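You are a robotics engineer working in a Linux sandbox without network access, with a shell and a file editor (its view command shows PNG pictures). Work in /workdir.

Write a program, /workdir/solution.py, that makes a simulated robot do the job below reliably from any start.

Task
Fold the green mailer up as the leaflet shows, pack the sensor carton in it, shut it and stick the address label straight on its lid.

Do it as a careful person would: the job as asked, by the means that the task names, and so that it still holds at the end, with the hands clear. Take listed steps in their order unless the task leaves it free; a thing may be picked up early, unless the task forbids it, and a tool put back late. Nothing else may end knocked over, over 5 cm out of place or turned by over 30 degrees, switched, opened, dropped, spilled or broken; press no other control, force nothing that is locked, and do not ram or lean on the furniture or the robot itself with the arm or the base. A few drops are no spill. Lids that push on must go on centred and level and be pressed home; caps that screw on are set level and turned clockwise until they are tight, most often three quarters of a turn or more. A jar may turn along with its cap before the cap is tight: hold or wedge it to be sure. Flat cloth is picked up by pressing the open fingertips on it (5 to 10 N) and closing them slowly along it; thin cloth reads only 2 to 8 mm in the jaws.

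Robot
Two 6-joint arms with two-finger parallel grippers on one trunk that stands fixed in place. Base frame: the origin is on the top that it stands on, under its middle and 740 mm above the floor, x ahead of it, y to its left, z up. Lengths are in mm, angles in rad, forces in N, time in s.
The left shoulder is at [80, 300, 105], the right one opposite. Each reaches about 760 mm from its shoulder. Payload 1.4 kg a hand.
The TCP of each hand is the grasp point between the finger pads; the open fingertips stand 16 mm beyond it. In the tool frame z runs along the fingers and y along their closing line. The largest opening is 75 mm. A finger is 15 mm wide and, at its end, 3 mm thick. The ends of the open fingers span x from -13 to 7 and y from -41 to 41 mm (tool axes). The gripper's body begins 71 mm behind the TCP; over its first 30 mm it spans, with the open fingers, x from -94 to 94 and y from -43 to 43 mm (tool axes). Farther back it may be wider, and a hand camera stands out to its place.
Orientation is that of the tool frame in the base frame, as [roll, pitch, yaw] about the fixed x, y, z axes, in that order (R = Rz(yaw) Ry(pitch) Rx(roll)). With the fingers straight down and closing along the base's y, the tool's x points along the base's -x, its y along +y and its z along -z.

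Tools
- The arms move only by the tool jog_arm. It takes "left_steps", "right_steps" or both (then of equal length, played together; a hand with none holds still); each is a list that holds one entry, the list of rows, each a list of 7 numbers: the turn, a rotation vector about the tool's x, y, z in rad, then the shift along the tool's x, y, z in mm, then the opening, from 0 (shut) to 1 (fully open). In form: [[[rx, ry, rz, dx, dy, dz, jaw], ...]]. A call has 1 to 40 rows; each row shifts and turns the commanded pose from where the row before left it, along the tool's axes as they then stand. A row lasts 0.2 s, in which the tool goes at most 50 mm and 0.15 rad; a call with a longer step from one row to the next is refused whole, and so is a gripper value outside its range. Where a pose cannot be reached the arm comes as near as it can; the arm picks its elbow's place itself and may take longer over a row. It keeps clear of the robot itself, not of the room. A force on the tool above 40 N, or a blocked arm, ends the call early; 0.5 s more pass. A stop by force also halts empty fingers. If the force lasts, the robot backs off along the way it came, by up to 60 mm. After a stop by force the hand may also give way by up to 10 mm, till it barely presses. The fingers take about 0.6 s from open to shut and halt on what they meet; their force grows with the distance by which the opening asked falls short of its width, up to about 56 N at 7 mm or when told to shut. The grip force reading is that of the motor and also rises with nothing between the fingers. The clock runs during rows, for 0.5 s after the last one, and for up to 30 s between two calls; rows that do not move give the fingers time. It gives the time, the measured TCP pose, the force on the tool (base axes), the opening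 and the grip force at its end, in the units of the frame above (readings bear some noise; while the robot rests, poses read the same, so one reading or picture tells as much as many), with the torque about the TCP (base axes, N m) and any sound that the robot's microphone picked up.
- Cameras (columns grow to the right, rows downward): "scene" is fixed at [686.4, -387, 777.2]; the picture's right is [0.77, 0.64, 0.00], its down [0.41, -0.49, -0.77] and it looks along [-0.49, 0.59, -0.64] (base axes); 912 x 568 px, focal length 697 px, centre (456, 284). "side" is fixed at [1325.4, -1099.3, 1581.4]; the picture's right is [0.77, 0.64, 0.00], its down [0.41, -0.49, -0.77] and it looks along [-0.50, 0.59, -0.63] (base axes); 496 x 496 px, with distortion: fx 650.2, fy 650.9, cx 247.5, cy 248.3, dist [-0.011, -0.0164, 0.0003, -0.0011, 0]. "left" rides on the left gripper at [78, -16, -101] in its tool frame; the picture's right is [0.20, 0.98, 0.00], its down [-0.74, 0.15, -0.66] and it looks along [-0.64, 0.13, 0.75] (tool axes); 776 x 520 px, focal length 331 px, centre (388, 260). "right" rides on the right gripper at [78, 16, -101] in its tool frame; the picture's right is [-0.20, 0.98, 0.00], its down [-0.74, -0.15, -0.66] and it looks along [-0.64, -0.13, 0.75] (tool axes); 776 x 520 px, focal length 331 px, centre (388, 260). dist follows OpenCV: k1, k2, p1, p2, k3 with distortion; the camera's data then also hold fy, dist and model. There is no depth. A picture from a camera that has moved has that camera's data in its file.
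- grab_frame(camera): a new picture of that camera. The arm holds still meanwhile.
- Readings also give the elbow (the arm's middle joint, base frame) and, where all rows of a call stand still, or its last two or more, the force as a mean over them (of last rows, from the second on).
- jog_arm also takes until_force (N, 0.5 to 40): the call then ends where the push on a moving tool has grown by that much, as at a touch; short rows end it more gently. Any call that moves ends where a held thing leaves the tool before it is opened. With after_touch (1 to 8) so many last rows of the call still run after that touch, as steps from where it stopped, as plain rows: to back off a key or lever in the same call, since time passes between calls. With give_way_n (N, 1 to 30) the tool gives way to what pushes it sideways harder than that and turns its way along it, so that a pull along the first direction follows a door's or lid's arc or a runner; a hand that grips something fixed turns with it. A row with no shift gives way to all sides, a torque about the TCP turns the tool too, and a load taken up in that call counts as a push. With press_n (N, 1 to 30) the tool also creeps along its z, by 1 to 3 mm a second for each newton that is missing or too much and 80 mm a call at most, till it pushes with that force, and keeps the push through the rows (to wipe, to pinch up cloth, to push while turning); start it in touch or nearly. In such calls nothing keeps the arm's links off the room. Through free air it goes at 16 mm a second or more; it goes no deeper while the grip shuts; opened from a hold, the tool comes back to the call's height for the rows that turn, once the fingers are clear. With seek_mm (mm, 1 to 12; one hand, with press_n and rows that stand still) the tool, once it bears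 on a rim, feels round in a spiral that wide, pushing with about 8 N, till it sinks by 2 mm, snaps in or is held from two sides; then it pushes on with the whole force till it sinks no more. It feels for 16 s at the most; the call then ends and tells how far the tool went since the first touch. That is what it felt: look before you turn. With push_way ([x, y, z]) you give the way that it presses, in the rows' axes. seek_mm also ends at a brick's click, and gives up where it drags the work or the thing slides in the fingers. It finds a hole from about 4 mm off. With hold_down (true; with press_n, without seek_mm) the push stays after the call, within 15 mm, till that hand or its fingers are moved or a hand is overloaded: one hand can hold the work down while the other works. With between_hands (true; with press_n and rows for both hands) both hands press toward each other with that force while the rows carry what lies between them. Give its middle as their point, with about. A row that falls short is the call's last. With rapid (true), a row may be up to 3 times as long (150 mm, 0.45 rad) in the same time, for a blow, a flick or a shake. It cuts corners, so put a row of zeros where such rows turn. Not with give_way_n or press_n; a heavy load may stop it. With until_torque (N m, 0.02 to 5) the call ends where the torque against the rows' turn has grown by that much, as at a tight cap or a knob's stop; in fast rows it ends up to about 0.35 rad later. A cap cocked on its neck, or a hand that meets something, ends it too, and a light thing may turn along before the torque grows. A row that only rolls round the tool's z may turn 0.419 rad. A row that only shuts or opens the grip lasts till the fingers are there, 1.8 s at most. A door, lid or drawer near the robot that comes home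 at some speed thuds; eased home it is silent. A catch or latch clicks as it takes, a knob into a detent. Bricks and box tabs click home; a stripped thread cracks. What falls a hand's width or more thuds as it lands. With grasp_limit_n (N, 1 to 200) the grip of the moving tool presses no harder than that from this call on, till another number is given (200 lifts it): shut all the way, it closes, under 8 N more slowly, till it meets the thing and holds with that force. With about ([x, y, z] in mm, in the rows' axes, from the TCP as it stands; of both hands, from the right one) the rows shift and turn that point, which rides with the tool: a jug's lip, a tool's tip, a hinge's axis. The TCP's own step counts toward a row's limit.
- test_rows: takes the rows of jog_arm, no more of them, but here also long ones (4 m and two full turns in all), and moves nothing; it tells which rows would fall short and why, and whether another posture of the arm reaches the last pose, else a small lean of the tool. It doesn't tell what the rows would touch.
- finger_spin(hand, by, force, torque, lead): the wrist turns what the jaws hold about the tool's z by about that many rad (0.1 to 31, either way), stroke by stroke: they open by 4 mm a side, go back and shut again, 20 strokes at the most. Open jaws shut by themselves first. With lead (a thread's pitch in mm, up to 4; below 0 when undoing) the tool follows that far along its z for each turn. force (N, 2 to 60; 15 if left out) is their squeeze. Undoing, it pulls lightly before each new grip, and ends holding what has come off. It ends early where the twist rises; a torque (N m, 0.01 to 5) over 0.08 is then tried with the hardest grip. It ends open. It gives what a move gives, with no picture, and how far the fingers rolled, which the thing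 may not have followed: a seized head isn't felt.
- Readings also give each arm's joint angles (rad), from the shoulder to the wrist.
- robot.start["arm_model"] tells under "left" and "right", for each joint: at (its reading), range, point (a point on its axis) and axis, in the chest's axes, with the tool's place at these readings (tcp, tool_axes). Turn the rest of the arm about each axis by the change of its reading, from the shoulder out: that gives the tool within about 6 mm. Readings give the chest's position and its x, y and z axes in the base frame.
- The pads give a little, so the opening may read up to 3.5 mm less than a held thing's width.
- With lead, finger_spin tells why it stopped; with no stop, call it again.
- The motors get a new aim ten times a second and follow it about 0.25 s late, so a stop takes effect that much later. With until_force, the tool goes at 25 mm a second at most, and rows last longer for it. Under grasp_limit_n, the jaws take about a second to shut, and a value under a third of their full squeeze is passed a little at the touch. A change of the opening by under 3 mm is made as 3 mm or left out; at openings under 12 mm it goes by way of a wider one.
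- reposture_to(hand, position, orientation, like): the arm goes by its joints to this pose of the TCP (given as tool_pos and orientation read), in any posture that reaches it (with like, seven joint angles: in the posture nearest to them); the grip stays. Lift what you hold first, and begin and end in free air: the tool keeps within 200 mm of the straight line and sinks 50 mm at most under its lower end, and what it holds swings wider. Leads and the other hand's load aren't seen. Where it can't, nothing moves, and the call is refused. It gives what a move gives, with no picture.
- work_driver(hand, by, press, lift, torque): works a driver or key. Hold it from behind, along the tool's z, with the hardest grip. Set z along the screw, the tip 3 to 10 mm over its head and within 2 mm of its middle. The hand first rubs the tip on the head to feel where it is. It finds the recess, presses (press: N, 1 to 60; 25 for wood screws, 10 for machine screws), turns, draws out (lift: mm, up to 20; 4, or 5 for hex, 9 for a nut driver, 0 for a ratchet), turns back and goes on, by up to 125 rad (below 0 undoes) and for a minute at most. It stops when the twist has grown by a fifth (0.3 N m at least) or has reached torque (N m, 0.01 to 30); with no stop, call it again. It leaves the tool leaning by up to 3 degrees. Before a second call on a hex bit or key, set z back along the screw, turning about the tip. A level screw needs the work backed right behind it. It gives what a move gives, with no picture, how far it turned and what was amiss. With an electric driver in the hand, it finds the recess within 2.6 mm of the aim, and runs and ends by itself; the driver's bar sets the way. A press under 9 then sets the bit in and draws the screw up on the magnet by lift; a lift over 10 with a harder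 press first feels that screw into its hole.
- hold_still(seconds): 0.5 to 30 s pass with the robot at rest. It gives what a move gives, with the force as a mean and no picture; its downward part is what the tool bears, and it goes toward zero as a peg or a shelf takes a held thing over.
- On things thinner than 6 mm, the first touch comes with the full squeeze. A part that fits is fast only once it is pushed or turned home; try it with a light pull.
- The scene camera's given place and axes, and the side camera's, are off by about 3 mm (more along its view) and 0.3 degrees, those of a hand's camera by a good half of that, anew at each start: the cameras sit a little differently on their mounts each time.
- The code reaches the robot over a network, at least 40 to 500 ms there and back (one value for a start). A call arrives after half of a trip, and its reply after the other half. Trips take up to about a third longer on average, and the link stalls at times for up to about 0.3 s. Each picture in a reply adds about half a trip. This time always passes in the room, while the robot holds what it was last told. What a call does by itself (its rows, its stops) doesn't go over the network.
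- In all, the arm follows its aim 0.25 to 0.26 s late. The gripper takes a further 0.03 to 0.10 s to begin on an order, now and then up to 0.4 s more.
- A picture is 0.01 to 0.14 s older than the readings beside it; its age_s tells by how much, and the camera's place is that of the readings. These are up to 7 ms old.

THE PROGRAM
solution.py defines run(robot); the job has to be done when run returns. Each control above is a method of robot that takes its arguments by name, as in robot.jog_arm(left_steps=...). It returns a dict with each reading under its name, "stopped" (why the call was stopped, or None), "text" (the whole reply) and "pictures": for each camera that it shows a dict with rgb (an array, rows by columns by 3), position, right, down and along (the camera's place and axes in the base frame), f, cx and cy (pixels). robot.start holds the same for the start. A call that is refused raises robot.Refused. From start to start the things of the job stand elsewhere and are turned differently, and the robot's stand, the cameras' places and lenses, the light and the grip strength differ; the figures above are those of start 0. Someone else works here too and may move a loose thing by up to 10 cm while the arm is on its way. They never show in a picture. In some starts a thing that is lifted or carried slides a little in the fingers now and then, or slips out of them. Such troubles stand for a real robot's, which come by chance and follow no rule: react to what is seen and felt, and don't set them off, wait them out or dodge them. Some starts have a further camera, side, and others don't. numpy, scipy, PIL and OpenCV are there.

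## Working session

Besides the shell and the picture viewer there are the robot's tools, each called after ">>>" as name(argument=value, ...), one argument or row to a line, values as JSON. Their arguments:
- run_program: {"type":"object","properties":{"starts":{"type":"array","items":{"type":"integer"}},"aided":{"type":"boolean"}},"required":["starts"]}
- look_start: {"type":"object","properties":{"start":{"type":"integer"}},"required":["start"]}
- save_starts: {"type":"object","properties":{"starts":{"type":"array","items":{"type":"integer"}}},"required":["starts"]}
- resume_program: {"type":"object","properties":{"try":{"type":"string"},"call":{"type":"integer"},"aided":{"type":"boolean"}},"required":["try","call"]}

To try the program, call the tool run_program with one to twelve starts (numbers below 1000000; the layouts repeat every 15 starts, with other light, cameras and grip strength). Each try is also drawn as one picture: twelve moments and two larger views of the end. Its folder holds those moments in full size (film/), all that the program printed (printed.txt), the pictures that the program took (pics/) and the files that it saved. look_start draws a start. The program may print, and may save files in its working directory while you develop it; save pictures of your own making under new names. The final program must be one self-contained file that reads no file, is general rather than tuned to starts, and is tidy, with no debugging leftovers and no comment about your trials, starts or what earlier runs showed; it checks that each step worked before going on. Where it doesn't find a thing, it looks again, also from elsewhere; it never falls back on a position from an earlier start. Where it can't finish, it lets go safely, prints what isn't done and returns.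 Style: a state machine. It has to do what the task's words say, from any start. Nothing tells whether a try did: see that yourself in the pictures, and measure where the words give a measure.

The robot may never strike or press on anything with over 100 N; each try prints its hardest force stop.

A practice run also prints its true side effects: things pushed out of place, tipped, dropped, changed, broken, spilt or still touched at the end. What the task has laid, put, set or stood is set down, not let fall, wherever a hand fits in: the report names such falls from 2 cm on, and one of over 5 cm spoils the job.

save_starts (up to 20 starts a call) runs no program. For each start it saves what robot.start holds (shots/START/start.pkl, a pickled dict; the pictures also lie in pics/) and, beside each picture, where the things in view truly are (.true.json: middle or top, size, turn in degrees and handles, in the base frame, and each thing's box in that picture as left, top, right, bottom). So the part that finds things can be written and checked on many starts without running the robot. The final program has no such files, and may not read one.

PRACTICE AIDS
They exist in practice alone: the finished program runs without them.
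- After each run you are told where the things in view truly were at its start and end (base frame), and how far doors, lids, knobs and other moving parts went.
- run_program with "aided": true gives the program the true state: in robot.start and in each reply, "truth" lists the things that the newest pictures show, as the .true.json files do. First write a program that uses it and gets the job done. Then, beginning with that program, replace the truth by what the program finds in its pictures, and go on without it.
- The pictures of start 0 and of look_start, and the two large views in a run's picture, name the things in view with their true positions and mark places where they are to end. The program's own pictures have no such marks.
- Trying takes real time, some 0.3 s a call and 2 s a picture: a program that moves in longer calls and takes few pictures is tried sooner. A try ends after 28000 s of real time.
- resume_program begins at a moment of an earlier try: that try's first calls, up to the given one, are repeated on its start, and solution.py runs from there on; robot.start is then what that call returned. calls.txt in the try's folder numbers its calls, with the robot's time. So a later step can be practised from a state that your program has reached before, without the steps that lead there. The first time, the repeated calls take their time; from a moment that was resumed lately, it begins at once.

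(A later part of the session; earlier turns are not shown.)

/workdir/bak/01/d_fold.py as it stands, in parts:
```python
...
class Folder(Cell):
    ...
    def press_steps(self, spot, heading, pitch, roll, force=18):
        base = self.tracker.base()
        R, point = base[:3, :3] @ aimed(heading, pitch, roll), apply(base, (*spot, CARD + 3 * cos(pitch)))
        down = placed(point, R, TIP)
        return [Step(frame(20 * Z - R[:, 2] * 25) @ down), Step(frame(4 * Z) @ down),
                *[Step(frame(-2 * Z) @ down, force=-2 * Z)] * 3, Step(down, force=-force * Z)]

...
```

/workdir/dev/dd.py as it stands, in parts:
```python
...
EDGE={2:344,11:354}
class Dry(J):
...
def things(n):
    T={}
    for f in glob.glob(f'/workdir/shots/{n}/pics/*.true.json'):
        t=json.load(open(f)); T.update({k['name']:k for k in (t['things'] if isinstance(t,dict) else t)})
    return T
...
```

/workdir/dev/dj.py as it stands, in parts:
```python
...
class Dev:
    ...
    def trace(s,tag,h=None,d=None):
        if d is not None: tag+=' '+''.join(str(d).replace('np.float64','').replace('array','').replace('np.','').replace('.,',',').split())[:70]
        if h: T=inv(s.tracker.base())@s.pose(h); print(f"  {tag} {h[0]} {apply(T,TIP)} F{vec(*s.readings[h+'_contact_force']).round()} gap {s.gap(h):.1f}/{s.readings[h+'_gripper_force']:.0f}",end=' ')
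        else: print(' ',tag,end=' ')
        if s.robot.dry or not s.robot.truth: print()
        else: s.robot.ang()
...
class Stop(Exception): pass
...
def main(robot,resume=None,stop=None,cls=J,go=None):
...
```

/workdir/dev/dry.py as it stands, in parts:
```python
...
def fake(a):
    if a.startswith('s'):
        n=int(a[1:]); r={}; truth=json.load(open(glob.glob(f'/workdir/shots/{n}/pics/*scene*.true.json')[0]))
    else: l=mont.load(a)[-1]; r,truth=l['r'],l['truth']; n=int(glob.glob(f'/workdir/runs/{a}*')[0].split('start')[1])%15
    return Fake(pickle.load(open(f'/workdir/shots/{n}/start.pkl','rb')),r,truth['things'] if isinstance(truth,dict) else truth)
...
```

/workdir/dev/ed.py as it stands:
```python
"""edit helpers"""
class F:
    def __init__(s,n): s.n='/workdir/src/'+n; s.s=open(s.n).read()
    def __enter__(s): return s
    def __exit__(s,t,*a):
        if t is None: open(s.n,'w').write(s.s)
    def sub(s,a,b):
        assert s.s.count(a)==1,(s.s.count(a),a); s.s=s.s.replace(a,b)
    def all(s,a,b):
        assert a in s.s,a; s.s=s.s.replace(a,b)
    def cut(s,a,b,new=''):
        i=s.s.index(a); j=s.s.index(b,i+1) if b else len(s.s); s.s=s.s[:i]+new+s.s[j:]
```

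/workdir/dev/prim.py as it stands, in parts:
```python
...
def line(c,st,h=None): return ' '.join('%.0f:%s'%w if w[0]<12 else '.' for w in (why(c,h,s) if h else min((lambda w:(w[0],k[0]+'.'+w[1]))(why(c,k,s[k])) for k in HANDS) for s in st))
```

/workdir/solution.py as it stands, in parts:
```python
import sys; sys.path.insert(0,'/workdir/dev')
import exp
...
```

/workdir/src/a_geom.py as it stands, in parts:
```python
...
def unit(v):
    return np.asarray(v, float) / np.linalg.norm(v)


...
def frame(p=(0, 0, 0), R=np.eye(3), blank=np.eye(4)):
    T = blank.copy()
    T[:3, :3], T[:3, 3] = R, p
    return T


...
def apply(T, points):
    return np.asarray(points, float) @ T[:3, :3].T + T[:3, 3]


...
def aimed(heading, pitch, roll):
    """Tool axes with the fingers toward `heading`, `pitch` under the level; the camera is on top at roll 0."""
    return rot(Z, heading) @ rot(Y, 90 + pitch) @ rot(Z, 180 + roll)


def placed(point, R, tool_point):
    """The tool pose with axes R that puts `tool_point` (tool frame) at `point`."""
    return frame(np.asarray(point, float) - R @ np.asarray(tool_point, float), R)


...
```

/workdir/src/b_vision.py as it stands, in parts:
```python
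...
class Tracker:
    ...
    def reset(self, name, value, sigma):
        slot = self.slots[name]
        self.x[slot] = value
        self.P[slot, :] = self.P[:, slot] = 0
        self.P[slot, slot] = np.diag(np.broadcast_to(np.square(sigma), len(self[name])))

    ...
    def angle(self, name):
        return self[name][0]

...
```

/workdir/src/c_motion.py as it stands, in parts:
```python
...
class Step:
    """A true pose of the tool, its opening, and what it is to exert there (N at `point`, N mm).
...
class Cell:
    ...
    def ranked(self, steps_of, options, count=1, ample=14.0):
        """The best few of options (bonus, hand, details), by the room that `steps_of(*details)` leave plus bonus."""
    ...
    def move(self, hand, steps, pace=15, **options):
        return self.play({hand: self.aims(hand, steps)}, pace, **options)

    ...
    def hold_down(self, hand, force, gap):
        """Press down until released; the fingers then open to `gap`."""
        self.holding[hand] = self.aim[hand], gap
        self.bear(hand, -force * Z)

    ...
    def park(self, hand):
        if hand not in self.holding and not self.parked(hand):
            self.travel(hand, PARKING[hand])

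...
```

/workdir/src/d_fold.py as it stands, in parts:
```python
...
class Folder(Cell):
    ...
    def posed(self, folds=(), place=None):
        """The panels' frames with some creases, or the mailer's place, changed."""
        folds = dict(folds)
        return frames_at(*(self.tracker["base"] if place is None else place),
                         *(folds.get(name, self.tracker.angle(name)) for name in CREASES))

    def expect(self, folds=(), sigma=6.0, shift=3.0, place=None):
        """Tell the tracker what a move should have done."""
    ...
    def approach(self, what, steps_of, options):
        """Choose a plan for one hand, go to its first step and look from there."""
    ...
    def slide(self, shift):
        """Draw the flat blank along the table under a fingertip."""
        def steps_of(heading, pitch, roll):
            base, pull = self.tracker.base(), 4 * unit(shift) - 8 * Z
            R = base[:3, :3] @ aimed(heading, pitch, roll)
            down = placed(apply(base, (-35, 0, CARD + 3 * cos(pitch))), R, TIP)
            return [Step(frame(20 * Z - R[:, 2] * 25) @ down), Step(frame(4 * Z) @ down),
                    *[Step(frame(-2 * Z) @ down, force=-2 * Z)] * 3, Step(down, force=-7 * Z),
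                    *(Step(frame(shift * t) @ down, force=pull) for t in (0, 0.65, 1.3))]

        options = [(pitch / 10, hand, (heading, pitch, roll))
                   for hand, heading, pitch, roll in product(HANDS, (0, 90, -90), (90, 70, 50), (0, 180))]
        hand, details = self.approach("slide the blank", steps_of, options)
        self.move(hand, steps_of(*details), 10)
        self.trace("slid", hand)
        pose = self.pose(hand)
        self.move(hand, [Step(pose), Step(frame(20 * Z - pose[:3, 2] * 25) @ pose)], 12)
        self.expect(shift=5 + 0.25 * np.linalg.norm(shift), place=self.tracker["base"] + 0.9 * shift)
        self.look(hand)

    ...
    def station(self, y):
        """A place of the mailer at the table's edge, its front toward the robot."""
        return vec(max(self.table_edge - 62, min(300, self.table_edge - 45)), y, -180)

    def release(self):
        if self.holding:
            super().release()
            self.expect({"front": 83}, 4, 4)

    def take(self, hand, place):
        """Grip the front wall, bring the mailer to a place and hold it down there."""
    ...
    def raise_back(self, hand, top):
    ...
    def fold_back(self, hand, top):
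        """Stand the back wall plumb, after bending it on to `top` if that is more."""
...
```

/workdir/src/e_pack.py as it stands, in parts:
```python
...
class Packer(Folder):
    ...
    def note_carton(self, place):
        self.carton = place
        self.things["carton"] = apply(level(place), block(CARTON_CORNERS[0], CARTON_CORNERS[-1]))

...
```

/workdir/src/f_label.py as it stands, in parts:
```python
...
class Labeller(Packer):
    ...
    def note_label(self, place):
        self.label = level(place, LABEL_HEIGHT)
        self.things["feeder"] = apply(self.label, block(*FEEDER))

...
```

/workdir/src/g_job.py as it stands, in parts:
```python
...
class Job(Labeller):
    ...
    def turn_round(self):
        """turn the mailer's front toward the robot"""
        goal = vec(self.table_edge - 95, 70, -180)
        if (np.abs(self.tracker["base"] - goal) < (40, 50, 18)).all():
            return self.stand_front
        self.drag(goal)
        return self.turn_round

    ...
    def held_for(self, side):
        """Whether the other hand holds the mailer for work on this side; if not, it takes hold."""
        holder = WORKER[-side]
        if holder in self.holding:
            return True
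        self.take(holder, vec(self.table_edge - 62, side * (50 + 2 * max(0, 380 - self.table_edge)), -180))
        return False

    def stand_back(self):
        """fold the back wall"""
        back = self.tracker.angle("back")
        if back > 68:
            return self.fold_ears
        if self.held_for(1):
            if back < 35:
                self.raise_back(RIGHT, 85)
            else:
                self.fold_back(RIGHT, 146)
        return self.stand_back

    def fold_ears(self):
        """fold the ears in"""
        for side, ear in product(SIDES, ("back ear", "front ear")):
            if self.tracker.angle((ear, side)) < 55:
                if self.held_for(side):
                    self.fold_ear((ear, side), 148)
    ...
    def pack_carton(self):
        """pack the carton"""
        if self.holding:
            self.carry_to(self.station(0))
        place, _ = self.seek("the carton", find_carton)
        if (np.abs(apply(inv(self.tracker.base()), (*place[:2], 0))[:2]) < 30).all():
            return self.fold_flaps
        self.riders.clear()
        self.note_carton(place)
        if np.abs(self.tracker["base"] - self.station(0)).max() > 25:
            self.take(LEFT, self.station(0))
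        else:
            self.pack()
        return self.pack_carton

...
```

View /workdir/v/m.png

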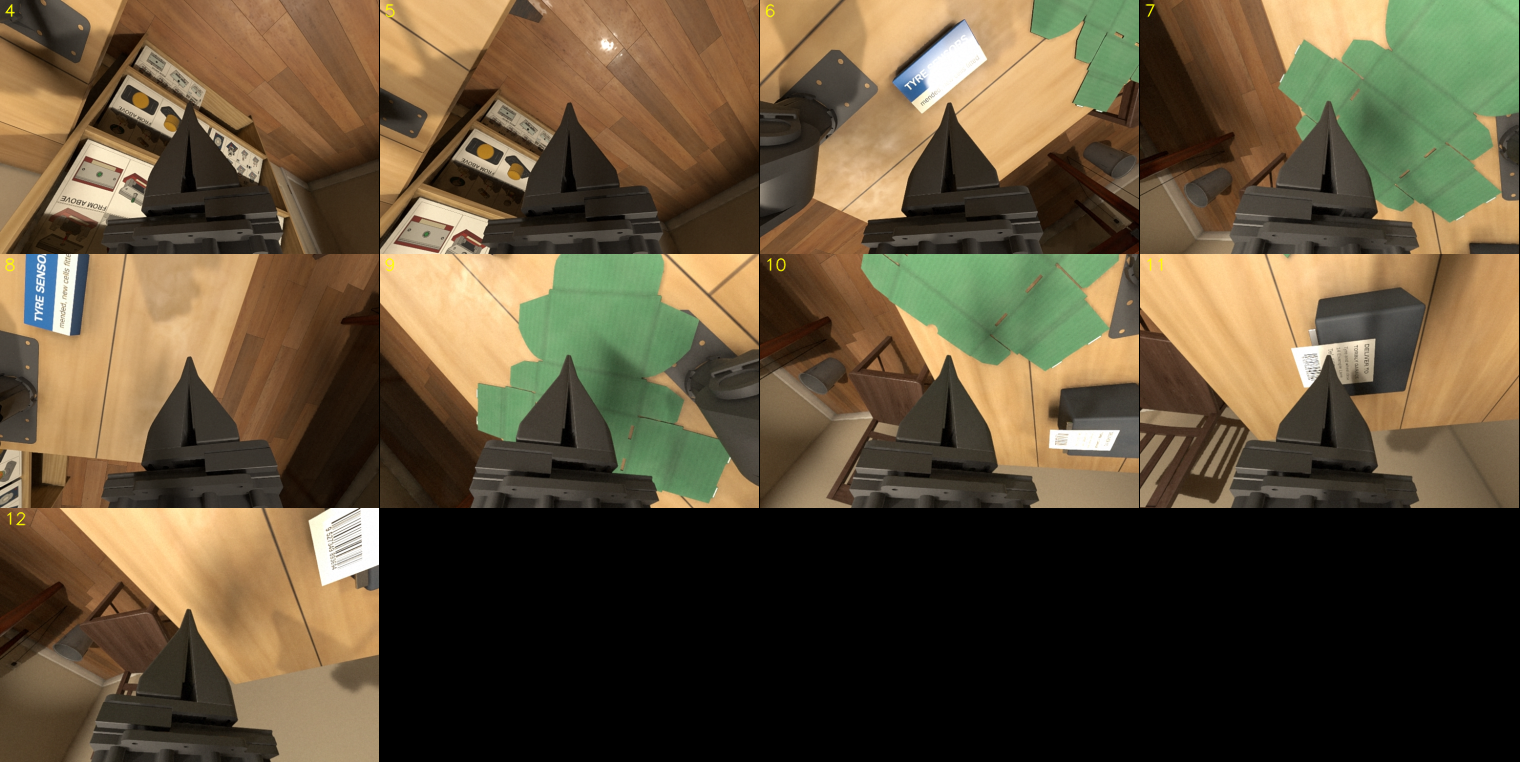

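```bash
cd /workdir; grep -n -B4 -A3 "^  up " runs/02[1-9]*/printed.txt runs/03*/printed.txt | sed -e 's/runs.//;s/printed.txt//;s/  */ /g' | cut -c1-200 | head -50; diff <(sed -n '/def raise_back/,/def fold_back/p' bak/01/d_fold.py) <(sed -n '/def raise_back/,/def fold_back/p' src/d_fold.py)
```

```text
024_start1/-5- raise the back wall (('wing',1),((-180,103),0,1),15,0) r [-181.3 141.8 9.6] F[-3. 0. 0.] gap 22.9/0 FR=83 | [ 326. 72. -179.] 0 c102
024_start1/-6- around r [-181.1 103.2 0.4] F[-0. -1. 0.] gap 22.9/0 FR=83 | [ 326. 72. -179.] 0 c103
024_start1/-7- gripped r [-179.4 102.9 5.6] F[ 1. 0. -0.] gap 2.2/49 FR=82 | [ 326. 72. -179.] 0 c105
024_start1/-8- TEXT 106 None ['the left forearm leant on something, up to 6 N']
024_start1/:9: up r [-62.6 105.8 121.6] F[6. 3. 2.] gap 2.2/49 FR=82 BA=79 LI=10 TU=-10 | [326. 71. 179.] 0 c106
024_start1/-10- TEXT 107 None ['the left forearm leant on something, up to 5 N']
024_start1/-11- TEXT 108 None ['the left forearm leant on something, up to 4 N']
024_start1/-12- look 2 sr [302 319] err [-3.2 -0.1 -0.5]
--
028_start1/-21- wait l [ 25.4 -84.5 19.6] F[ 1. -1. 3.] gap 8.4/59 FR=89 fe+=68 fe-=90 o-=90 t-=66 i-=114 BA=82 be+=82 be-=90 | [ 331. -50. -180.] 0 c228
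028_start1/-22- at 48 l [ 26. -77.5 13.9] F[ 0. -2. 0.] gap 26.4/0 FR=89 fe+=68 fe-=89 o-=89 t-=63 i-=100 BA=82 be+=82 be-=89 | [ 331. -50. -180.] 0 c232
028_start1/-23- shut l [ 26.9 -84.3 13.8] F[1. 1. 2.] gap 8.4/59 FR=89 fe+=68 fe-=90 o-=90 t-=68 i-=112 BA=82 be+=82 be-=90 | [ 331. -50. -180.] 0 c233
028_start1/-24- wait l [ 26.9 -84.3 13.7] F[0. 1. 1.] gap 8.4/60 FR=89 fe+=68 fe-=90 o-=90 t-=68 i-=112 BA=82 be+=82 be-=90 | [ 331. -50. -180.] 0 c234
028_start1/:25: up 6 l [ 27. -84.3 14. ] F[ 0. 2. -2.] gap 8.4/59 FR=89 fe+=68 fe-=90 o-=90 t-=68 i-=112 BA=82 be+=82 be-=90 | [ 331. -50. -180.] 0 c236
028_start1/:26: up 12 l [ 27.2 -84.7 14.3] F[ 0. 2. -6.] gap 8.4/59 FR=89 fe+=68 fe-=90 o-=90 t-=68 i-=112 BA=82 be+=82 be-=90 | [ 331. -50. -180.] 0 c237
028_start1/:27: up -6 l [ 27.1 -84.2 13.4] F[0. 2. 6.] gap 8.4/59 FR=89 fe+=68 fe-=90 o-=90 t-=68 i-=112 BA=82 be+=82 be-=90 | [ 331. -50. -180.] 0 c238
028_start1/-28- open l [ 27.6 -80.4 13.8] F[1. 0. 1.] gap 30.4/1 FR=89 fe+=68 fe-=89 o-=89 t-=64 i-=101 BA=82 be+=82 be-=89 | [ 331. -50. -180.] 0 c240
1,2c1,2
<     def raise_back(self, top):
<         rest = self.tracker.angle("back")
---
>     def raise_back(self, hand, top):
>         rest, wing = self.tracker.angle("back"), WINGS[hand]
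4c4
<         def raising(wing, grip, bend, last, count):
---
>         def raising(grip, bend, last, count):
8,9c8,9
<         def steps_of(wing, grip, bend, last):
<             return [*islice(self.scoop_steps(wing, grip, bend), 2), *raising(wing, grip, bend, last, 4),
---
>         def steps_of(grip, bend, last):
>             return [*self.scoop_steps(wing, grip, bend), *raising(grip, bend, last, 4),
12,15c12,15
<         options = [(-(bend + last) / 4, hand, (wing, grip, bend, last)) for (hand, wing, grip), bend, last
<                    in product(self.wing_grips((-30, -15, 0, 15, 30)), (15, 25, 35, 45), (0, 15, 30)) if last <= bend]
<         hand, (wing, grip, bend, last) = self.approach_held(
<             "raise the back wall", steps_of, options, lambda s: [(10, 0), (10, -45 * s), (30, -45 * s)])
---
>         options = [(-(bend + last) / 4, hand, (grip, bend, last)) for grip, bend, last
>                    in product(self.wing_grips(hand, (-30, -15, 0, 15, 30)), (15, 25, 35, 45), (0, 15, 30))
>                    if last <= bend]
>         _, (grip, bend, last) = self.approach("raise the back wall", steps_of, options)
17c17
<         self.move(hand, raising(wing, grip, bend, last, 10)[1:])
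---
>         self.move(hand, raising(grip, bend, last, 10)[1:])
24c24
<         self.look("scene", hand)
---
>         self.look(hand)
26c26
<     def fold_back(self, top, seconds):
---
>     def fold_back(self, hand, top):
```

```bash
cd /workdir; sed -n '/def hold_steps/,/def slide/p;/def approach_held/,/^    def [a-z]*(/p' bak/01/d_fold.py | head -60; grep -n "def " bak/01/d_fold.py | head -30 | tr '\n' ' ' | sed 's/  */ /g'; head -5 runs/024_start1/printed.txt | cut -c1-200
```

```text
18:def frames_at(x, y, yaw, *angles): 25: def posed(self, folds=(), place=None): 31: def expect(self, folds=(), sigma=6.0, shift=3.0, place=None): 39: def look(self, *cameras): 43: def calibrate(self, hand, count): 64: def arrive(self, hand, steps): 69: def approach(self, what, steps_of, options): 86: def press_steps(self, spot, heading, pitch, roll, force=18): 93: def press(self, hand, meanwhile): 97: def steps_of(*hold): 109: def unpress(self, hand): 113: def slide(self, shift): 115: def steps_of(*hold): 131: def pinch_steps(self, across, swing, flip): 141: def step(height, gap, force, turned): 150: def overhang(self, across): 153: def pinch_up(self, places): 177: def grip_step(self, name, grip, frames, gap=0.0, back=0.0, **load): 185: def grip_depth(self, name, grip): 188: def scoop_steps(self, name, grip, steep): 203: def scoop(self, hand, name, grip, steep): 217: def let_go(self, hand, name, grip): 220: def drag_way(self, goal): 233: def cost(place): 242: def front_grips(self, depth): 246: def drag(self, goal): 253: def leaving(grip, end): 259: def steps_of(grip, steep, end): 277: def take(self, hand, place): 283: def steps_of(grip):   start FR=83 | [ 326.   72. -179.] 0 c97
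   look 0 l [115 123] err [-3.  -0.5 -0.1]
  hold ((10,0),90.0,75,180) l [10.4 -2.2  4.4] F[-1.  0. 18.] gap 0.0/45 FR=83 | [ 326.   72. -179.] 0 c100
   look 1 r [84 90] err [-3.9 -0.   0. ]
  raise the back wall (('wing',1),((-180,103),0,1),15,0) r [-181.3  141.8    9.6] F[-3.  0.  0.] gap 22.9/0 FR=83 | [ 326.   72. -179.] 0 c102
```

```bash
cd /workdir; sed -n '86,112p' bak/01/d_fold.py; cat dev/prim.py | head -30
```

```text
    def press_steps(self, spot, heading, pitch, roll, force=18):
        base = self.tracker.base()
        R, point = base[:3, :3] @ aimed(heading, pitch, roll), apply(base, (*spot, CARD + 3 * cos(pitch)))
        down = placed(point, R, TIP)
        return [Step(frame(20 * Z - R[:, 2] * 25) @ down), Step(frame(4 * Z) @ down),
                *[Step(frame(-2 * Z) @ down, force=-2 * Z)] * 3, Step(down, force=-force * Z)]

    def press(self, hand, meanwhile):
        """Hold the base down, clear of the mailer as it will stand `meanwhile`."""
        side = 1 if hand == LEFT else -1

        def steps_of(*hold):
            above, *_, down = self.press_steps(*hold)
            return [above] + [Step(down.pose, frames=frames, touch=["base"]) for frames in meanwhile]

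        options = [((turn - pitch) / 10 - u / 5, hand, ((u, -side * 40), side * (90 + turn), pitch, roll))
                   for u, turn, pitch, roll in product((5, 25), (-30, 0, 20, 40), (45, 60, 75), (0, 90, -90, 180))]
        _, hold = self.approach("hold the base down", steps_of, options)
        self.move(hand, self.press_steps(*hold)[:-1], 10)
        self.hold_down(hand, 17, 0)
        self.trace("holds", hand)
        self.expect(shift=2)

    def unpress(self, hand):
        pose = self.pose(hand)
        self.move(hand, [Step(pose), Step(frame(20 * Z - pose[:3, 2] * 25) @ pose)], 12)

"""offline feasibility: a cell with a made-up state"""
from dj import *
from d_fold import *
import dry,io,contextlib
def cell(edge,place,folds,start=8,cls=J):
    c,p=begin(dry.fake(f's{start}'),cls=cls); c.truth_things(); c.table_edge=edge; t=c.tracker
    for h in HANDS: t.reset((h,'flex'),0,1e-6)
    t.reset('base',place,1)
    for n,a in folds.items(): t.reset(n,a,1)
    for h in HANDS:
        c.aim[h]=PARKING[h]; r=p.robot.r; p.robot.T[h]=PARKING[h]; r[h+'_joint angles']=np.insert(c.parking[h],2,0); r[h+'_tool_pos']=PARKING[h][:3,3]; r[h+'_orientation']=Rotation.from_matrix(PARKING[h][:3,:3]).as_euler('xyz')
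    c.readings=p.robot.r
    return c
class Stop(Exception): pass
def fmt(d): return str(d).replace('np.float64','').replace(' ','')
def setq(c,h,step):
    r=c.robot.robot.r; c.aim[h]=step.pose; c.robot.robot.T[h]=step.pose; r[h+'_joint angles']=np.insert(c.planned_joints(h,step),2,0); r[h+'_tool_pos']=step.pose[:3,3]; r[h+'_orientation']=Rotation.from_matrix(step.pose[:3,:3]).as_euler('xyz'); r[h+'_finger_gap']=3; c.readings=r
class Probe(J):
    out=''; detail=False
    def approach(s,what,steps_of,options):
        r=s.ranked(steps_of,options,1)
        hold=what.startswith(('take','hold','brace'))
        if s.detail and not(hold and r): explain(s,steps_of,options)
        s.out+=' '.join(f'{s.rate(h,steps_of(*d),-99):.0f} {h[0]} {fmt(d)[:s.width]}' for _,h,d in r) or '--'
        if hold and r:
            _,h,d=r[0]; st=list(steps_of(*d))[-1]; setq(s,h,st); s.holding[h]=lambda:0; s.out+=' || '
            if what.startswith('take'): B=st.frames['base']; s.tracker['base'][:]=(*B[:2,3],np.degrees(np.arctan2(B[1,0],B[0,0]))); s.tracker.reset('front',89,1); raise Held()
            if what.startswith('brace'): raise Held()
            return h,d
        raise Stop()
```

```bash
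cd /workdir/dev; cat > /tmp/e.py <<'E'
import sys; sys.path.insert(0,'/workdir/dev')
from ed import F
with F('d_fold.py') as f:
    f.cut("    def slide(self, shift):","        options = [(pitch / 10, hand, (heading, pitch, roll))",'''    def press_steps(self, spot, heading, pitch, roll):
        """The shut fingers come down on a spot of the base."""
        base = self.tracker.base()
        R = base[:3, :3] @ aimed(heading, pitch, roll)
        down = placed(apply(base, (*spot, CARD + 3 * cos(pitch))), R, TIP)
        return [Step(frame(20 * Z - R[:, 2] * 25) @ down), Step(frame(4 * Z) @ down),
                *[Step(frame(-2 * Z) @ down, force=-2 * Z)] * 3, Step(down, force=-7 * Z)]

    def pin_down(self, hand, meanwhile):
        """Hold the base down with a fingertip, clear of the mailer as it will stand `meanwhile`."""
        side = 1 if hand == LEFT else -1

        def steps_of(*aim):
            above, *_, down = self.press_steps(*aim)
            return [above] + [Step(down.pose, frames=frames, touch=["base"]) for frames in meanwhile]

        options = [((turn - pitch) / 10 - u / 5, hand, ((u, -side * 40), side * (90 + turn), pitch, roll))
                   for u, turn, pitch, roll in product((0, 20), (-30, 0, 20, 40), (45, 60, 75), (0, 90, -90, 180))]
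        _, aim = self.approach("hold the base down", steps_of, options)
        self.move(hand, self.press_steps(*aim)[:-1], 10)
        self.hold_down(hand, 17, 0)
        self.trace("pins", hand)
        self.expect(shift=2)

    def slide(self, shift):
        """Draw the flat blank along the table under a fingertip."""
        def steps_of(*aim):
            steps = self.press_steps((-35, 0), *aim)
            return steps + [Step(frame(shift * t) @ steps[-1].pose, force=4 * unit(shift) - 8 * Z) for t in (0, 0.65, 1.3)]

''')
with F('g_job.py') as f:
    f.sub("""        if back > 68:
            return self.fold_ears
        if self.held_for(1):
            if back < 35:
                self.raise_back(RIGHT, 85)
            else:
                self.fold_back(RIGHT, 146)
        return self.stand_back
""","""        if back > 68:
            self.release()
            return self.fold_ears
        if not self.holding:
            if not self.stands_at(self.station(60), (25, 30, 8)):
                self.take(LEFT, self.station(60))
                self.release()
            self.pin_down(LEFT, [self.posed(), self.posed({"back": 90, "lid": 0})])
        elif back < 35:
            self.raise_back(RIGHT, 85)
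        else:
            self.fold_back(RIGHT, 146)
        return self.stand_back
""")
    f.sub("""        if (np.abs(self.tracker["base"] - goal) < (40, 50, 18)).all():
""","""        if self.stands_at(goal, (40, 50, 18)):
""")
    f.sub("""        if np.abs(self.tracker["base"] - self.station(0)).max() > 25:
""","""        if not self.stands_at(self.station(0), (25, 25, 12)):
""")
with F('d_fold.py') as f:
    f.sub('''    def release(self):
        if self.holding:''','''    def stands_at(self, place, tolerances):
        return (np.abs(self.tracker["base"] - place) < tolerances).all()

    def release(self):
        if self.holding:''')
E
python3 /tmp/e.py
cat > dp.py <<'E'
"""dry run from a made-up state: dp.py start state stop 'folds' x,y,yaw ... (x from the edge)"""
from dd import *
import io,contextlib,re
def go(n,state,stop,folds,place,fixed=(),pre=None):
    class P(Dry):
        def survey(s):
            s.table_edge=s.edge; T=s.T; s.floor=0
            s.cplace=vec(*T['sensor carton']['centre'][:2],T['sensor carton']['yaw']); s.lplace=vec(*T['address label']['centre'][:2],T['address label']['yaw']-90)
            s.note_carton(s.cplace); s.note_label(s.lplace); s.tracker.reset('base',vec(*place)+(s.edge,0,0),1)
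            for k,a in folds.items(): s.tracker.reset(k,a,1)
            s.tracker.fixed|=set(fixed)
            if pre: pre(s)
            for h in HANDS: s.park(h)
            return getattr(s,state)
        def recover(s): raise Stop()
    Dry.edge=EDGE.get(n,398); Dry.T={'address label':dict(centre=[110,565,75],yaw=90),'sensor carton':dict(centre=[120,-90,16],yaw=90),**things(n)}
    b=io.StringIO()
    with contextlib.redirect_stdout(b): main(dry.fake(f's{n}'),cls=P,stop=stop)
    o=[]
    for l in b.getvalue().split('\n'):
        m=re.match(r'\s+room (\S+) (\w+) \w+ (\w+)',l)
        if m: o.append(f'{m[2][:4]}{m[3][:1].upper()}{m[1]}')
        elif l.startswith(('Trying','Not','Done','Trace','  DRY')) or 'Error' in l: o.append('<'+l.strip()[-60:]+'>')
    print(n,place,*o,flush=True); return b.getvalue()
E
cat > /tmp/a.py <<'E'
import sys; sys.path.insert(0,'/workdir/dev')
from dp import *
n=int(sys.argv[1])
for pl in [(-82,75,-180),(-62,50,-180),(-82,35,-186),(-82,85,-174),(-45,85,-186),(-45,35,-174)]: t=go(n,'stand_back','fold_ears',{'front':79},pl)
print(*[l[:110] for l in t.split('\n') if ' the ' in l and 'room' not in l],sep='\n')
E
python3 /tmp/a.py 1 > /tmp/o1 & python3 /tmp/a.py 2; wait; cat /tmp/o1
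```

```text
2 (-82, 75, -180) takeM2 holdB0 raisB11 < to fold the back wall: found no room to fold the back wall.>
2 (-62, 50, -180) holdB0 raisB4 foldB1
2 (-82, 35, -186) takeM5 holdB0 raisB11 < to fold the back wall: found no room to fold the back wall.>
2 (-82, 85, -174) takeM3 holdB0 raisB11 < to fold the back wall: found no room to fold the back wall.>
2 (-45, 85, -186) holdB1 raisB13 foldB8
2 (-45, 35, -174) holdB1 raisB13 foldB4
  hold the base down ((0,-40),90,45,180) l [  0.1 -57.7  42.8] F[-1.  0. -1.] gap 2.4/0 
  raise the back wall (((-180,103),0,1),25,15) r [-179.9  137.6   12.1] F[1. 1. 1.] gap 29.0/0 
  fold the back wall (((-180,103),15,1),(16.5),-12) r [-126.5  137.9  103.7] F[1. 1. 1.] gap 23.9/0 
1 (-82, 75, -180) holdB1 raisB15 foldB2
1 (-62, 50, -180) holdB1 raisB18 foldB3
1 (-82, 35, -186) holdB1 raisB5 foldB2
1 (-82, 85, -174) holdB0 raisB18 foldB6
1 (-45, 85, -186) holdB1 raisB12 foldB5
1 (-45, 35, -174) holdB1 <to fold the back wall: found no room to raise the back wall.>
  hold the base down ((0,-40),90,45,180) l [  0.1 -57.7  42.7] F[0. 0. 0.] gap 2.4/0 
```

```bash
cd /workdir/dev; sed -n '/^def why/,$p' prim.py | head -40; cat > /tmp/a.py <<'E'
import sys; sys.path.insert(0,'/workdir/dev')
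from dp import *
for n,pl in [(1,(-82,75,-180)),(2,(-82,75,-180)),(1,(-45,35,-174))]:
    t=go(n,'stand_back','fold_ears',{'front':79},pl)
    print(*[l[:200] for l in t.split('\n') if not l.startswith('==') and ' F[' not in l and 'room' not in l],sep='\n')
E
python3 /tmp/a.py
```

```text
def why(c,hand,step):
    q=c.planned_joints(hand,step)
    if q is None: return -99,'far'
    arm=c.arms[hand]; mm=np.minimum(q-arm.limits[:,0],arm.limits[:,1]-q); res=[(np.degrees(mm.min())-3,'j%d'%mm.argmin())]
    tool,pts,ax=c.tracker.true_chain(hand,q); fr=step.frames or c.tracker.frames(); o=opposite(hand); oth=step.beside and (c.planned_joints(o,step.beside),step.beside.gap)
    if oth and oth[0] is None: return -99,'o.far'
    ob=Obstacles(c,hand,step.frames,oth,step.touch)
    for pn,part in list(zip(PN,arm.hand_parts(step.gap)))[2:]:
        res.append((ob.over_table(apply(tool,part.cloud))+2,pn+'/table'))
        for n,P in PANELS.items():
            if n not in step.touch: res.append((part.distance(apply(inv(tool)@fr[n],P.cloud))+.5,pn+'/'+ab(n)))
        for n,cl in c.things.items():
            if n not in step.touch: res.append((part.distance(apply(inv(tool),cl))+.5,pn+'/'+n))
    for i,l in enumerate(arm.links(pts,ax)[1:]): res.append((min(capsule_distance(ob.cloud,*l),ob.over_table(l[1])-l[2])+2,'link%d'%(i+1)))
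    res.append((ob.clearances(q,step.gap)[2]+.1,'robot'))
    o=opposite(hand)
    if o in c.holding or oth:
        To=c.tracker.true_chain(o,oth[0] if oth else c.joints(o))[0]
        for pn,part in zip(PN,arm.hand_parts(step.gap)):
            for on,op in zip(PN,c.arms[o].hand_parts(oth[1] if oth else c.gap(o))): res.append((part.distance(apply(inv(tool)@To,op.cloud))/2.5-2,pn+'/o.'+on))
    return min(res)
def explain(c,steps_of,options,n=4):
    out=[]
    for b,h,d in options:
        st=list(steps_of(*d))
        if h is None:
            print('   ',d,line(c,st)); continue
        out.append((min(c.rate(h,[s],-40) for s in st),h,d,st))
    for r,h,d,st in sorted(out,key=lambda o:-o[0])[:n]: print('    ',h[0],''.join(fmt(d).split())[:40],' '.join('%.0f:%s'%w if w[0]<12 else '.' for w in (why(c,h,s) for s in st)))

def line(c,st,h=None): return ' '.join('%.0f:%s'%w if w[0]<12 else '.' for w in (why(c,h,s) if h else min((lambda w:(w[0],k[0]+'.'+w[1]))(why(c,k,s[k])) for k in HANDS) for s in st))
1 (-82, 75, -180) holdB1 raisB15 foldB2
     l ((20,-40),130,60,180) . -2:rail/FR -2:rail/FR
     r (((-180,103),30,1),(16.5),-12) . . . 2:j2

2 (-82, 75, -180) takeM2 holdB0 raisB11 < to fold the back wall: found no room to fold the back wall.>
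     l (((97.5,-46),-44,1),) 4:j1 2:j2 6:rootA/fe- 6:rootA/fe- 6:rootA/fe-
     l ((0,-40),90,45,180) . 4:rail/FR -6:link4
     r (((-180,103),45,1),(24.0),-12) -1:j3 -0:j3 . 4:j2
     r (((-180,103),30,1),(12.0),-12) . . . -2:j2
     r (((-180,103),30,1),(24.0),-12) . . . -2:j2
     r (((-180,103),30,-1),(0.0),-12) -2:j3 4:j5 -2:j5 -2:j2

1 (-45, 35, -174) holdB1 <to fold the back wall: found no room to raise the back wall.>
     l ((0,-40),90,45,180) . 6:rail/fe- -2:link4
     r (((-180,103),-15,1),35,30) . . . . . -6:j3 .
     r (((-180,103),-15,1),45,30) . . . . . -6:j3 .
     r (((-180,103),-15,1),15,15) . 11:stalk/i+ 11:stalk/i+ 9:stalk/i+ 11:stalk/i+ -22:j3 10:stalk/i+
     r (((-180,103),-15,1),25,15) . . . . . -22:j3 10:stalk/i+
```

```bash
cd /workdir/dev; cat > /tmp/a.py <<'E'
import sys; sys.path.insert(0,'/workdir/dev')
from dp import *
import prim
n=int(sys.argv[1]); pl={1:(-62,75,-180),2:(-45,140,-180)}[n]
def pre(s):
    for h in HANDS: s.park(h)
    mw=[s.posed(),s.posed({"back":90,"lid":0})]
    def steps_of(*aim):
        above,*_,down=s.press_steps(*aim); return [above]+[Step(down.pose,frames=f,touch=["base"]) for f in mw]
    o=[(0,LEFT,((u,v),hd,p,r)) for u,v,hd,p,r in product((0,15,30),(-60,-30,0),(90,110,130,150,170),(50,60,70,80),(0,45,-45,90,-90,135,-135,180))]
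    R=s.ranked(steps_of,o,14,30)
    for sc,h,d in R: print('  X',round(sc),d,prim.line(s,steps_of(*d),h),file=sys.stderr)
    raise Stop()
go(n,'stand_back','fold_ears',{'front':80},pl,pre=pre)
E
python3 /tmp/a.py 1 > /tmp/o1 2>&1 & python3 /tmp/a.py 2; wait; cat /tmp/o1
```

```text
2 (-45, 140, -180) <Trying again to None: .>
  X 3 ((30, 0), 130, 60, 135) 10:rootA/FR 3:rootB/FR 3:rootB/FR
  X 3 ((30, 0), 90, 80, 180) . 5:rootB/FR 3:link4
  X 3 ((30, -60), 130, 60, 135) 10:rootA/FR 3:rootB/FR 3:rootB/FR
  X 3 ((30, -30), 130, 60, 135) 10:rootA/FR 3:rootB/FR 3:rootB/FR
  X 3 ((15, 0), 130, 50, 135) . 6:rail/FR 3:rootA/LI
  X 3 ((30, -60), 110, 70, 180) . 3:rootB/FR 3:rootB/FR
  X 2 ((30, -60), 130, 70, 180) . 2:rootB/FR 2:rootB/FR
  X 2 ((30, -60), 150, 80, -135) . 2:rootB/FR 2:rootB/FR
  X 2 ((15, -60), 130, 50, 135) . 8:rail/fe- 2:rootA/w-
  X 2 ((30, 0), 150, 80, -135) . 2:rootB/FR 2:rootB/FR
  X 2 ((15, -60), 130, 80, -135) . 2:rail/FR 2:rail/FR
  X 2 ((15, -30), 130, 50, 135) . 7:rail/fe- 2:rootA/w-
  X 2 ((30, 0), 130, 70, 180) . 2:rail/FR 2:rail/FR
  X 2 ((0, -60), 90, 60, 0) . 2:rootA/i- 2:rootA/i-
1 (-62, 75, -180) <Trying again to None: .>  X 3 ((15, 0), 130, 50, 135) 9:j2 4:j2 3:rootB/LI
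  X 3 ((30, -30), 130, 60, 135) 10:rootA/FR 3:rootB/FR 3:rootB/FR
  X 3 ((30, 0), 130, 60, 135) 10:rootA/FR 3:rootB/FR 3:rootB/FR
  X 3 ((30, 0), 150, 80, -135) . 3:rootB/FR 3:rootB/FR
  X 3 ((15, -60), 130, 80, -135) . 3:rail/FR 3:rail/FR
  X 3 ((15, 0), 150, 80, -135) . 3:rail/FR 3:rail/FR
  X 2 ((30, -60), 150, 80, -135) . 2:rootB/FR 2:rootB/FR
  X 2 ((30, -60), 170, 70, 180) . 2:rail/FR 2:rail/FR
  X 2 ((15, -30), 130, 80, -135) . 2:rail/FR 2:rail/FR
  X 2 ((30, 0), 110, 70, 180) . 2:rootB/FR 2:rootB/FR
  X 2 ((30, 0), 130, 70, 180) . 2:rail/FR 2:rail/FR
  X 2 ((30, -30), 170, 70, 180) . 2:rail/FR 2:rail/FR
  X 2 ((30, 0), 170, 70, 180) 12:rootA/FR 2:rail/FR 2:rail/FR
  X 2 ((30, -60), 130, 70, 180) . 2:rootB/FR 2:rootB/FR
```

```bash
cd /workdir/dev; cat > /tmp/e.py <<'E'
import sys; sys.path.insert(0,'/workdir/dev')
from ed import F
with F('d_fold.py') as f:
    f.cut("    def pin_down(self","        _, aim = self.approach(\"hold the base down\"",'''    def pin_down(self, hand):
        """Hold the base down with a fingertip, clear of the back wall's way up; the front wall may give a little."""
        side, front = 1 if hand == LEFT else -1, self.tracker.angle("front") - 12
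        stages = [self.posed({"front": front}), self.posed({"front": front, "back": 90, "lid": 0})]

        def steps_of(*aim):
            above, *_, down = self.press_steps(*aim)
            return [above] + [Step(down.pose, frames=frames, touch=["base"]) for frames in stages]

        options = [(-u / 10, hand, ((u, -side * v), side * heading, pitch, side * roll)) for u, v, heading, pitch, roll
                   in product((15, 27), (30, 55), (130, 150, 170), (60, 70, 80), (135, 180, -135))]
''')
    f.sub("self.hold_down(hand, 17, 0)","self.hold_down(hand, 22, 0)")
    f.sub('''        """A place of the mailer at the table's edge, its front toward the robot."""
        return vec(max(self.table_edge - 62, min(300, self.table_edge - 45)), y, -180)
''','''        """A place of the mailer at the table's edge, its front toward the robot."""
        return vec(max(self.table_edge - 62, min(300, self.table_edge - 45)), y, -180)

    def aside(self, side, more=0):
        """The station for work on one side: the nearer the table's edge, the farther from the working arm."""
        return vec(self.table_edge - 62, side * (50 + more + 2 * max(0, 380 - self.table_edge)), -180)
''')
with F('g_job.py') as f:
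    f.sub("""            if not self.stands_at(self.station(60), (25, 30, 8)):
                self.take(LEFT, self.station(60))
                self.release()
            self.pin_down(LEFT, [self.posed(), self.posed({"back": 90, "lid": 0})])
""","""            if not self.stands_at(self.aside(1, 30), (20, 20, 6)):
                self.take(LEFT, self.aside(1, 30))
                self.release()
            self.pin_down(LEFT)
""")
    f.sub("self.take(holder, vec(self.table_edge - 62, side * (50 + 2 * max(0, 380 - self.table_edge)), -180))","self.take(holder, self.aside(side))")
E
python3 /tmp/e.py
cat > /tmp/a.py <<'E'
import sys; sys.path.insert(0,'/workdir/dev')
from dp import *
n=int(sys.argv[1]); y={1:80,2:152}[n]
for pl in [(-62,0,-180),(-81,19,-180),(-81,-19,-185),(-81,-19,-175),(-43,19,-185),(-43,-19,-175),(-43,19,-175)]: t=go(n,'stand_back','fold_ears',{'front':79},(pl[0],pl[1]+y,pl[2]))
print(*[l[:110] for l in t.split('\n') if ' the ' in l and 'room' not in l],sep='\n')
E
python3 /tmp/a.py 1 > /tmp/o1 & python3 /tmp/a.py 2; wait; cat /tmp/o1
```

```text
2 (-62, 152, -180) holdB6 raisB16 foldB8
2 (-81, 171, -180) holdB7 raisB14 foldB10
2 (-81, 133, -185) holdB6 raisB13 foldB8
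2 (-81, 133, -175) holdB6 raisB12 foldB4
2 (-43, 171, -185) holdB6 raisB16 foldB13
2 (-43, 133, -175) holdB6 raisB11 foldB6
2 (-43, 171, -175) holdB6 raisB15 foldB14
  hold the base down ((27,-30),150,80,-135) l [ 30.9 -32.2  48.1] F[-1.  0. -1.] gap 2.4/0 
  raise the back wall (((-180,103),0,1),15,0) r [-179.9  138.4    7.8] F[1. 1. 1.] gap 25.1/0 
  fold the back wall (((-180,103),30,1),(12.0),-12) r [-130.3  138.6  100.7] F[1. 1. 1.] gap 23.9/0 
1 (-62, 80, -180) holdB5 raisB12 foldB4
1 (-81, 99, -180) holdB6 raisB9 foldB1
1 (-81, 61, -185) holdB5 raisB9 foldB6
1 (-81, 61, -175) holdB5 raisB16 foldB5
1 (-43, 99, -185) holdB5 raisB13 foldB8
1 (-43, 61, -175) holdB5 <to fold the back wall: found no room to raise the back wall.>
1 (-43, 99, -175) holdB5 raisB11 foldB14
  hold the base down ((27,-55),150,80,-135) l [ 30.9 -57.2  48.1] F[0. 0. 0.] gap 2.4/0 
  raise the back wall (((-180,103),0,1),15,15) r [-179.9  138.4    7.8] F[ 0. -0.  2.] gap 25.1/0 
  fold the back wall (((-180,103),15,1),(12.0),-12) r [-130.2  138.5  100.7] F[ 0. -0.  2.] gap 23.9/0 
```

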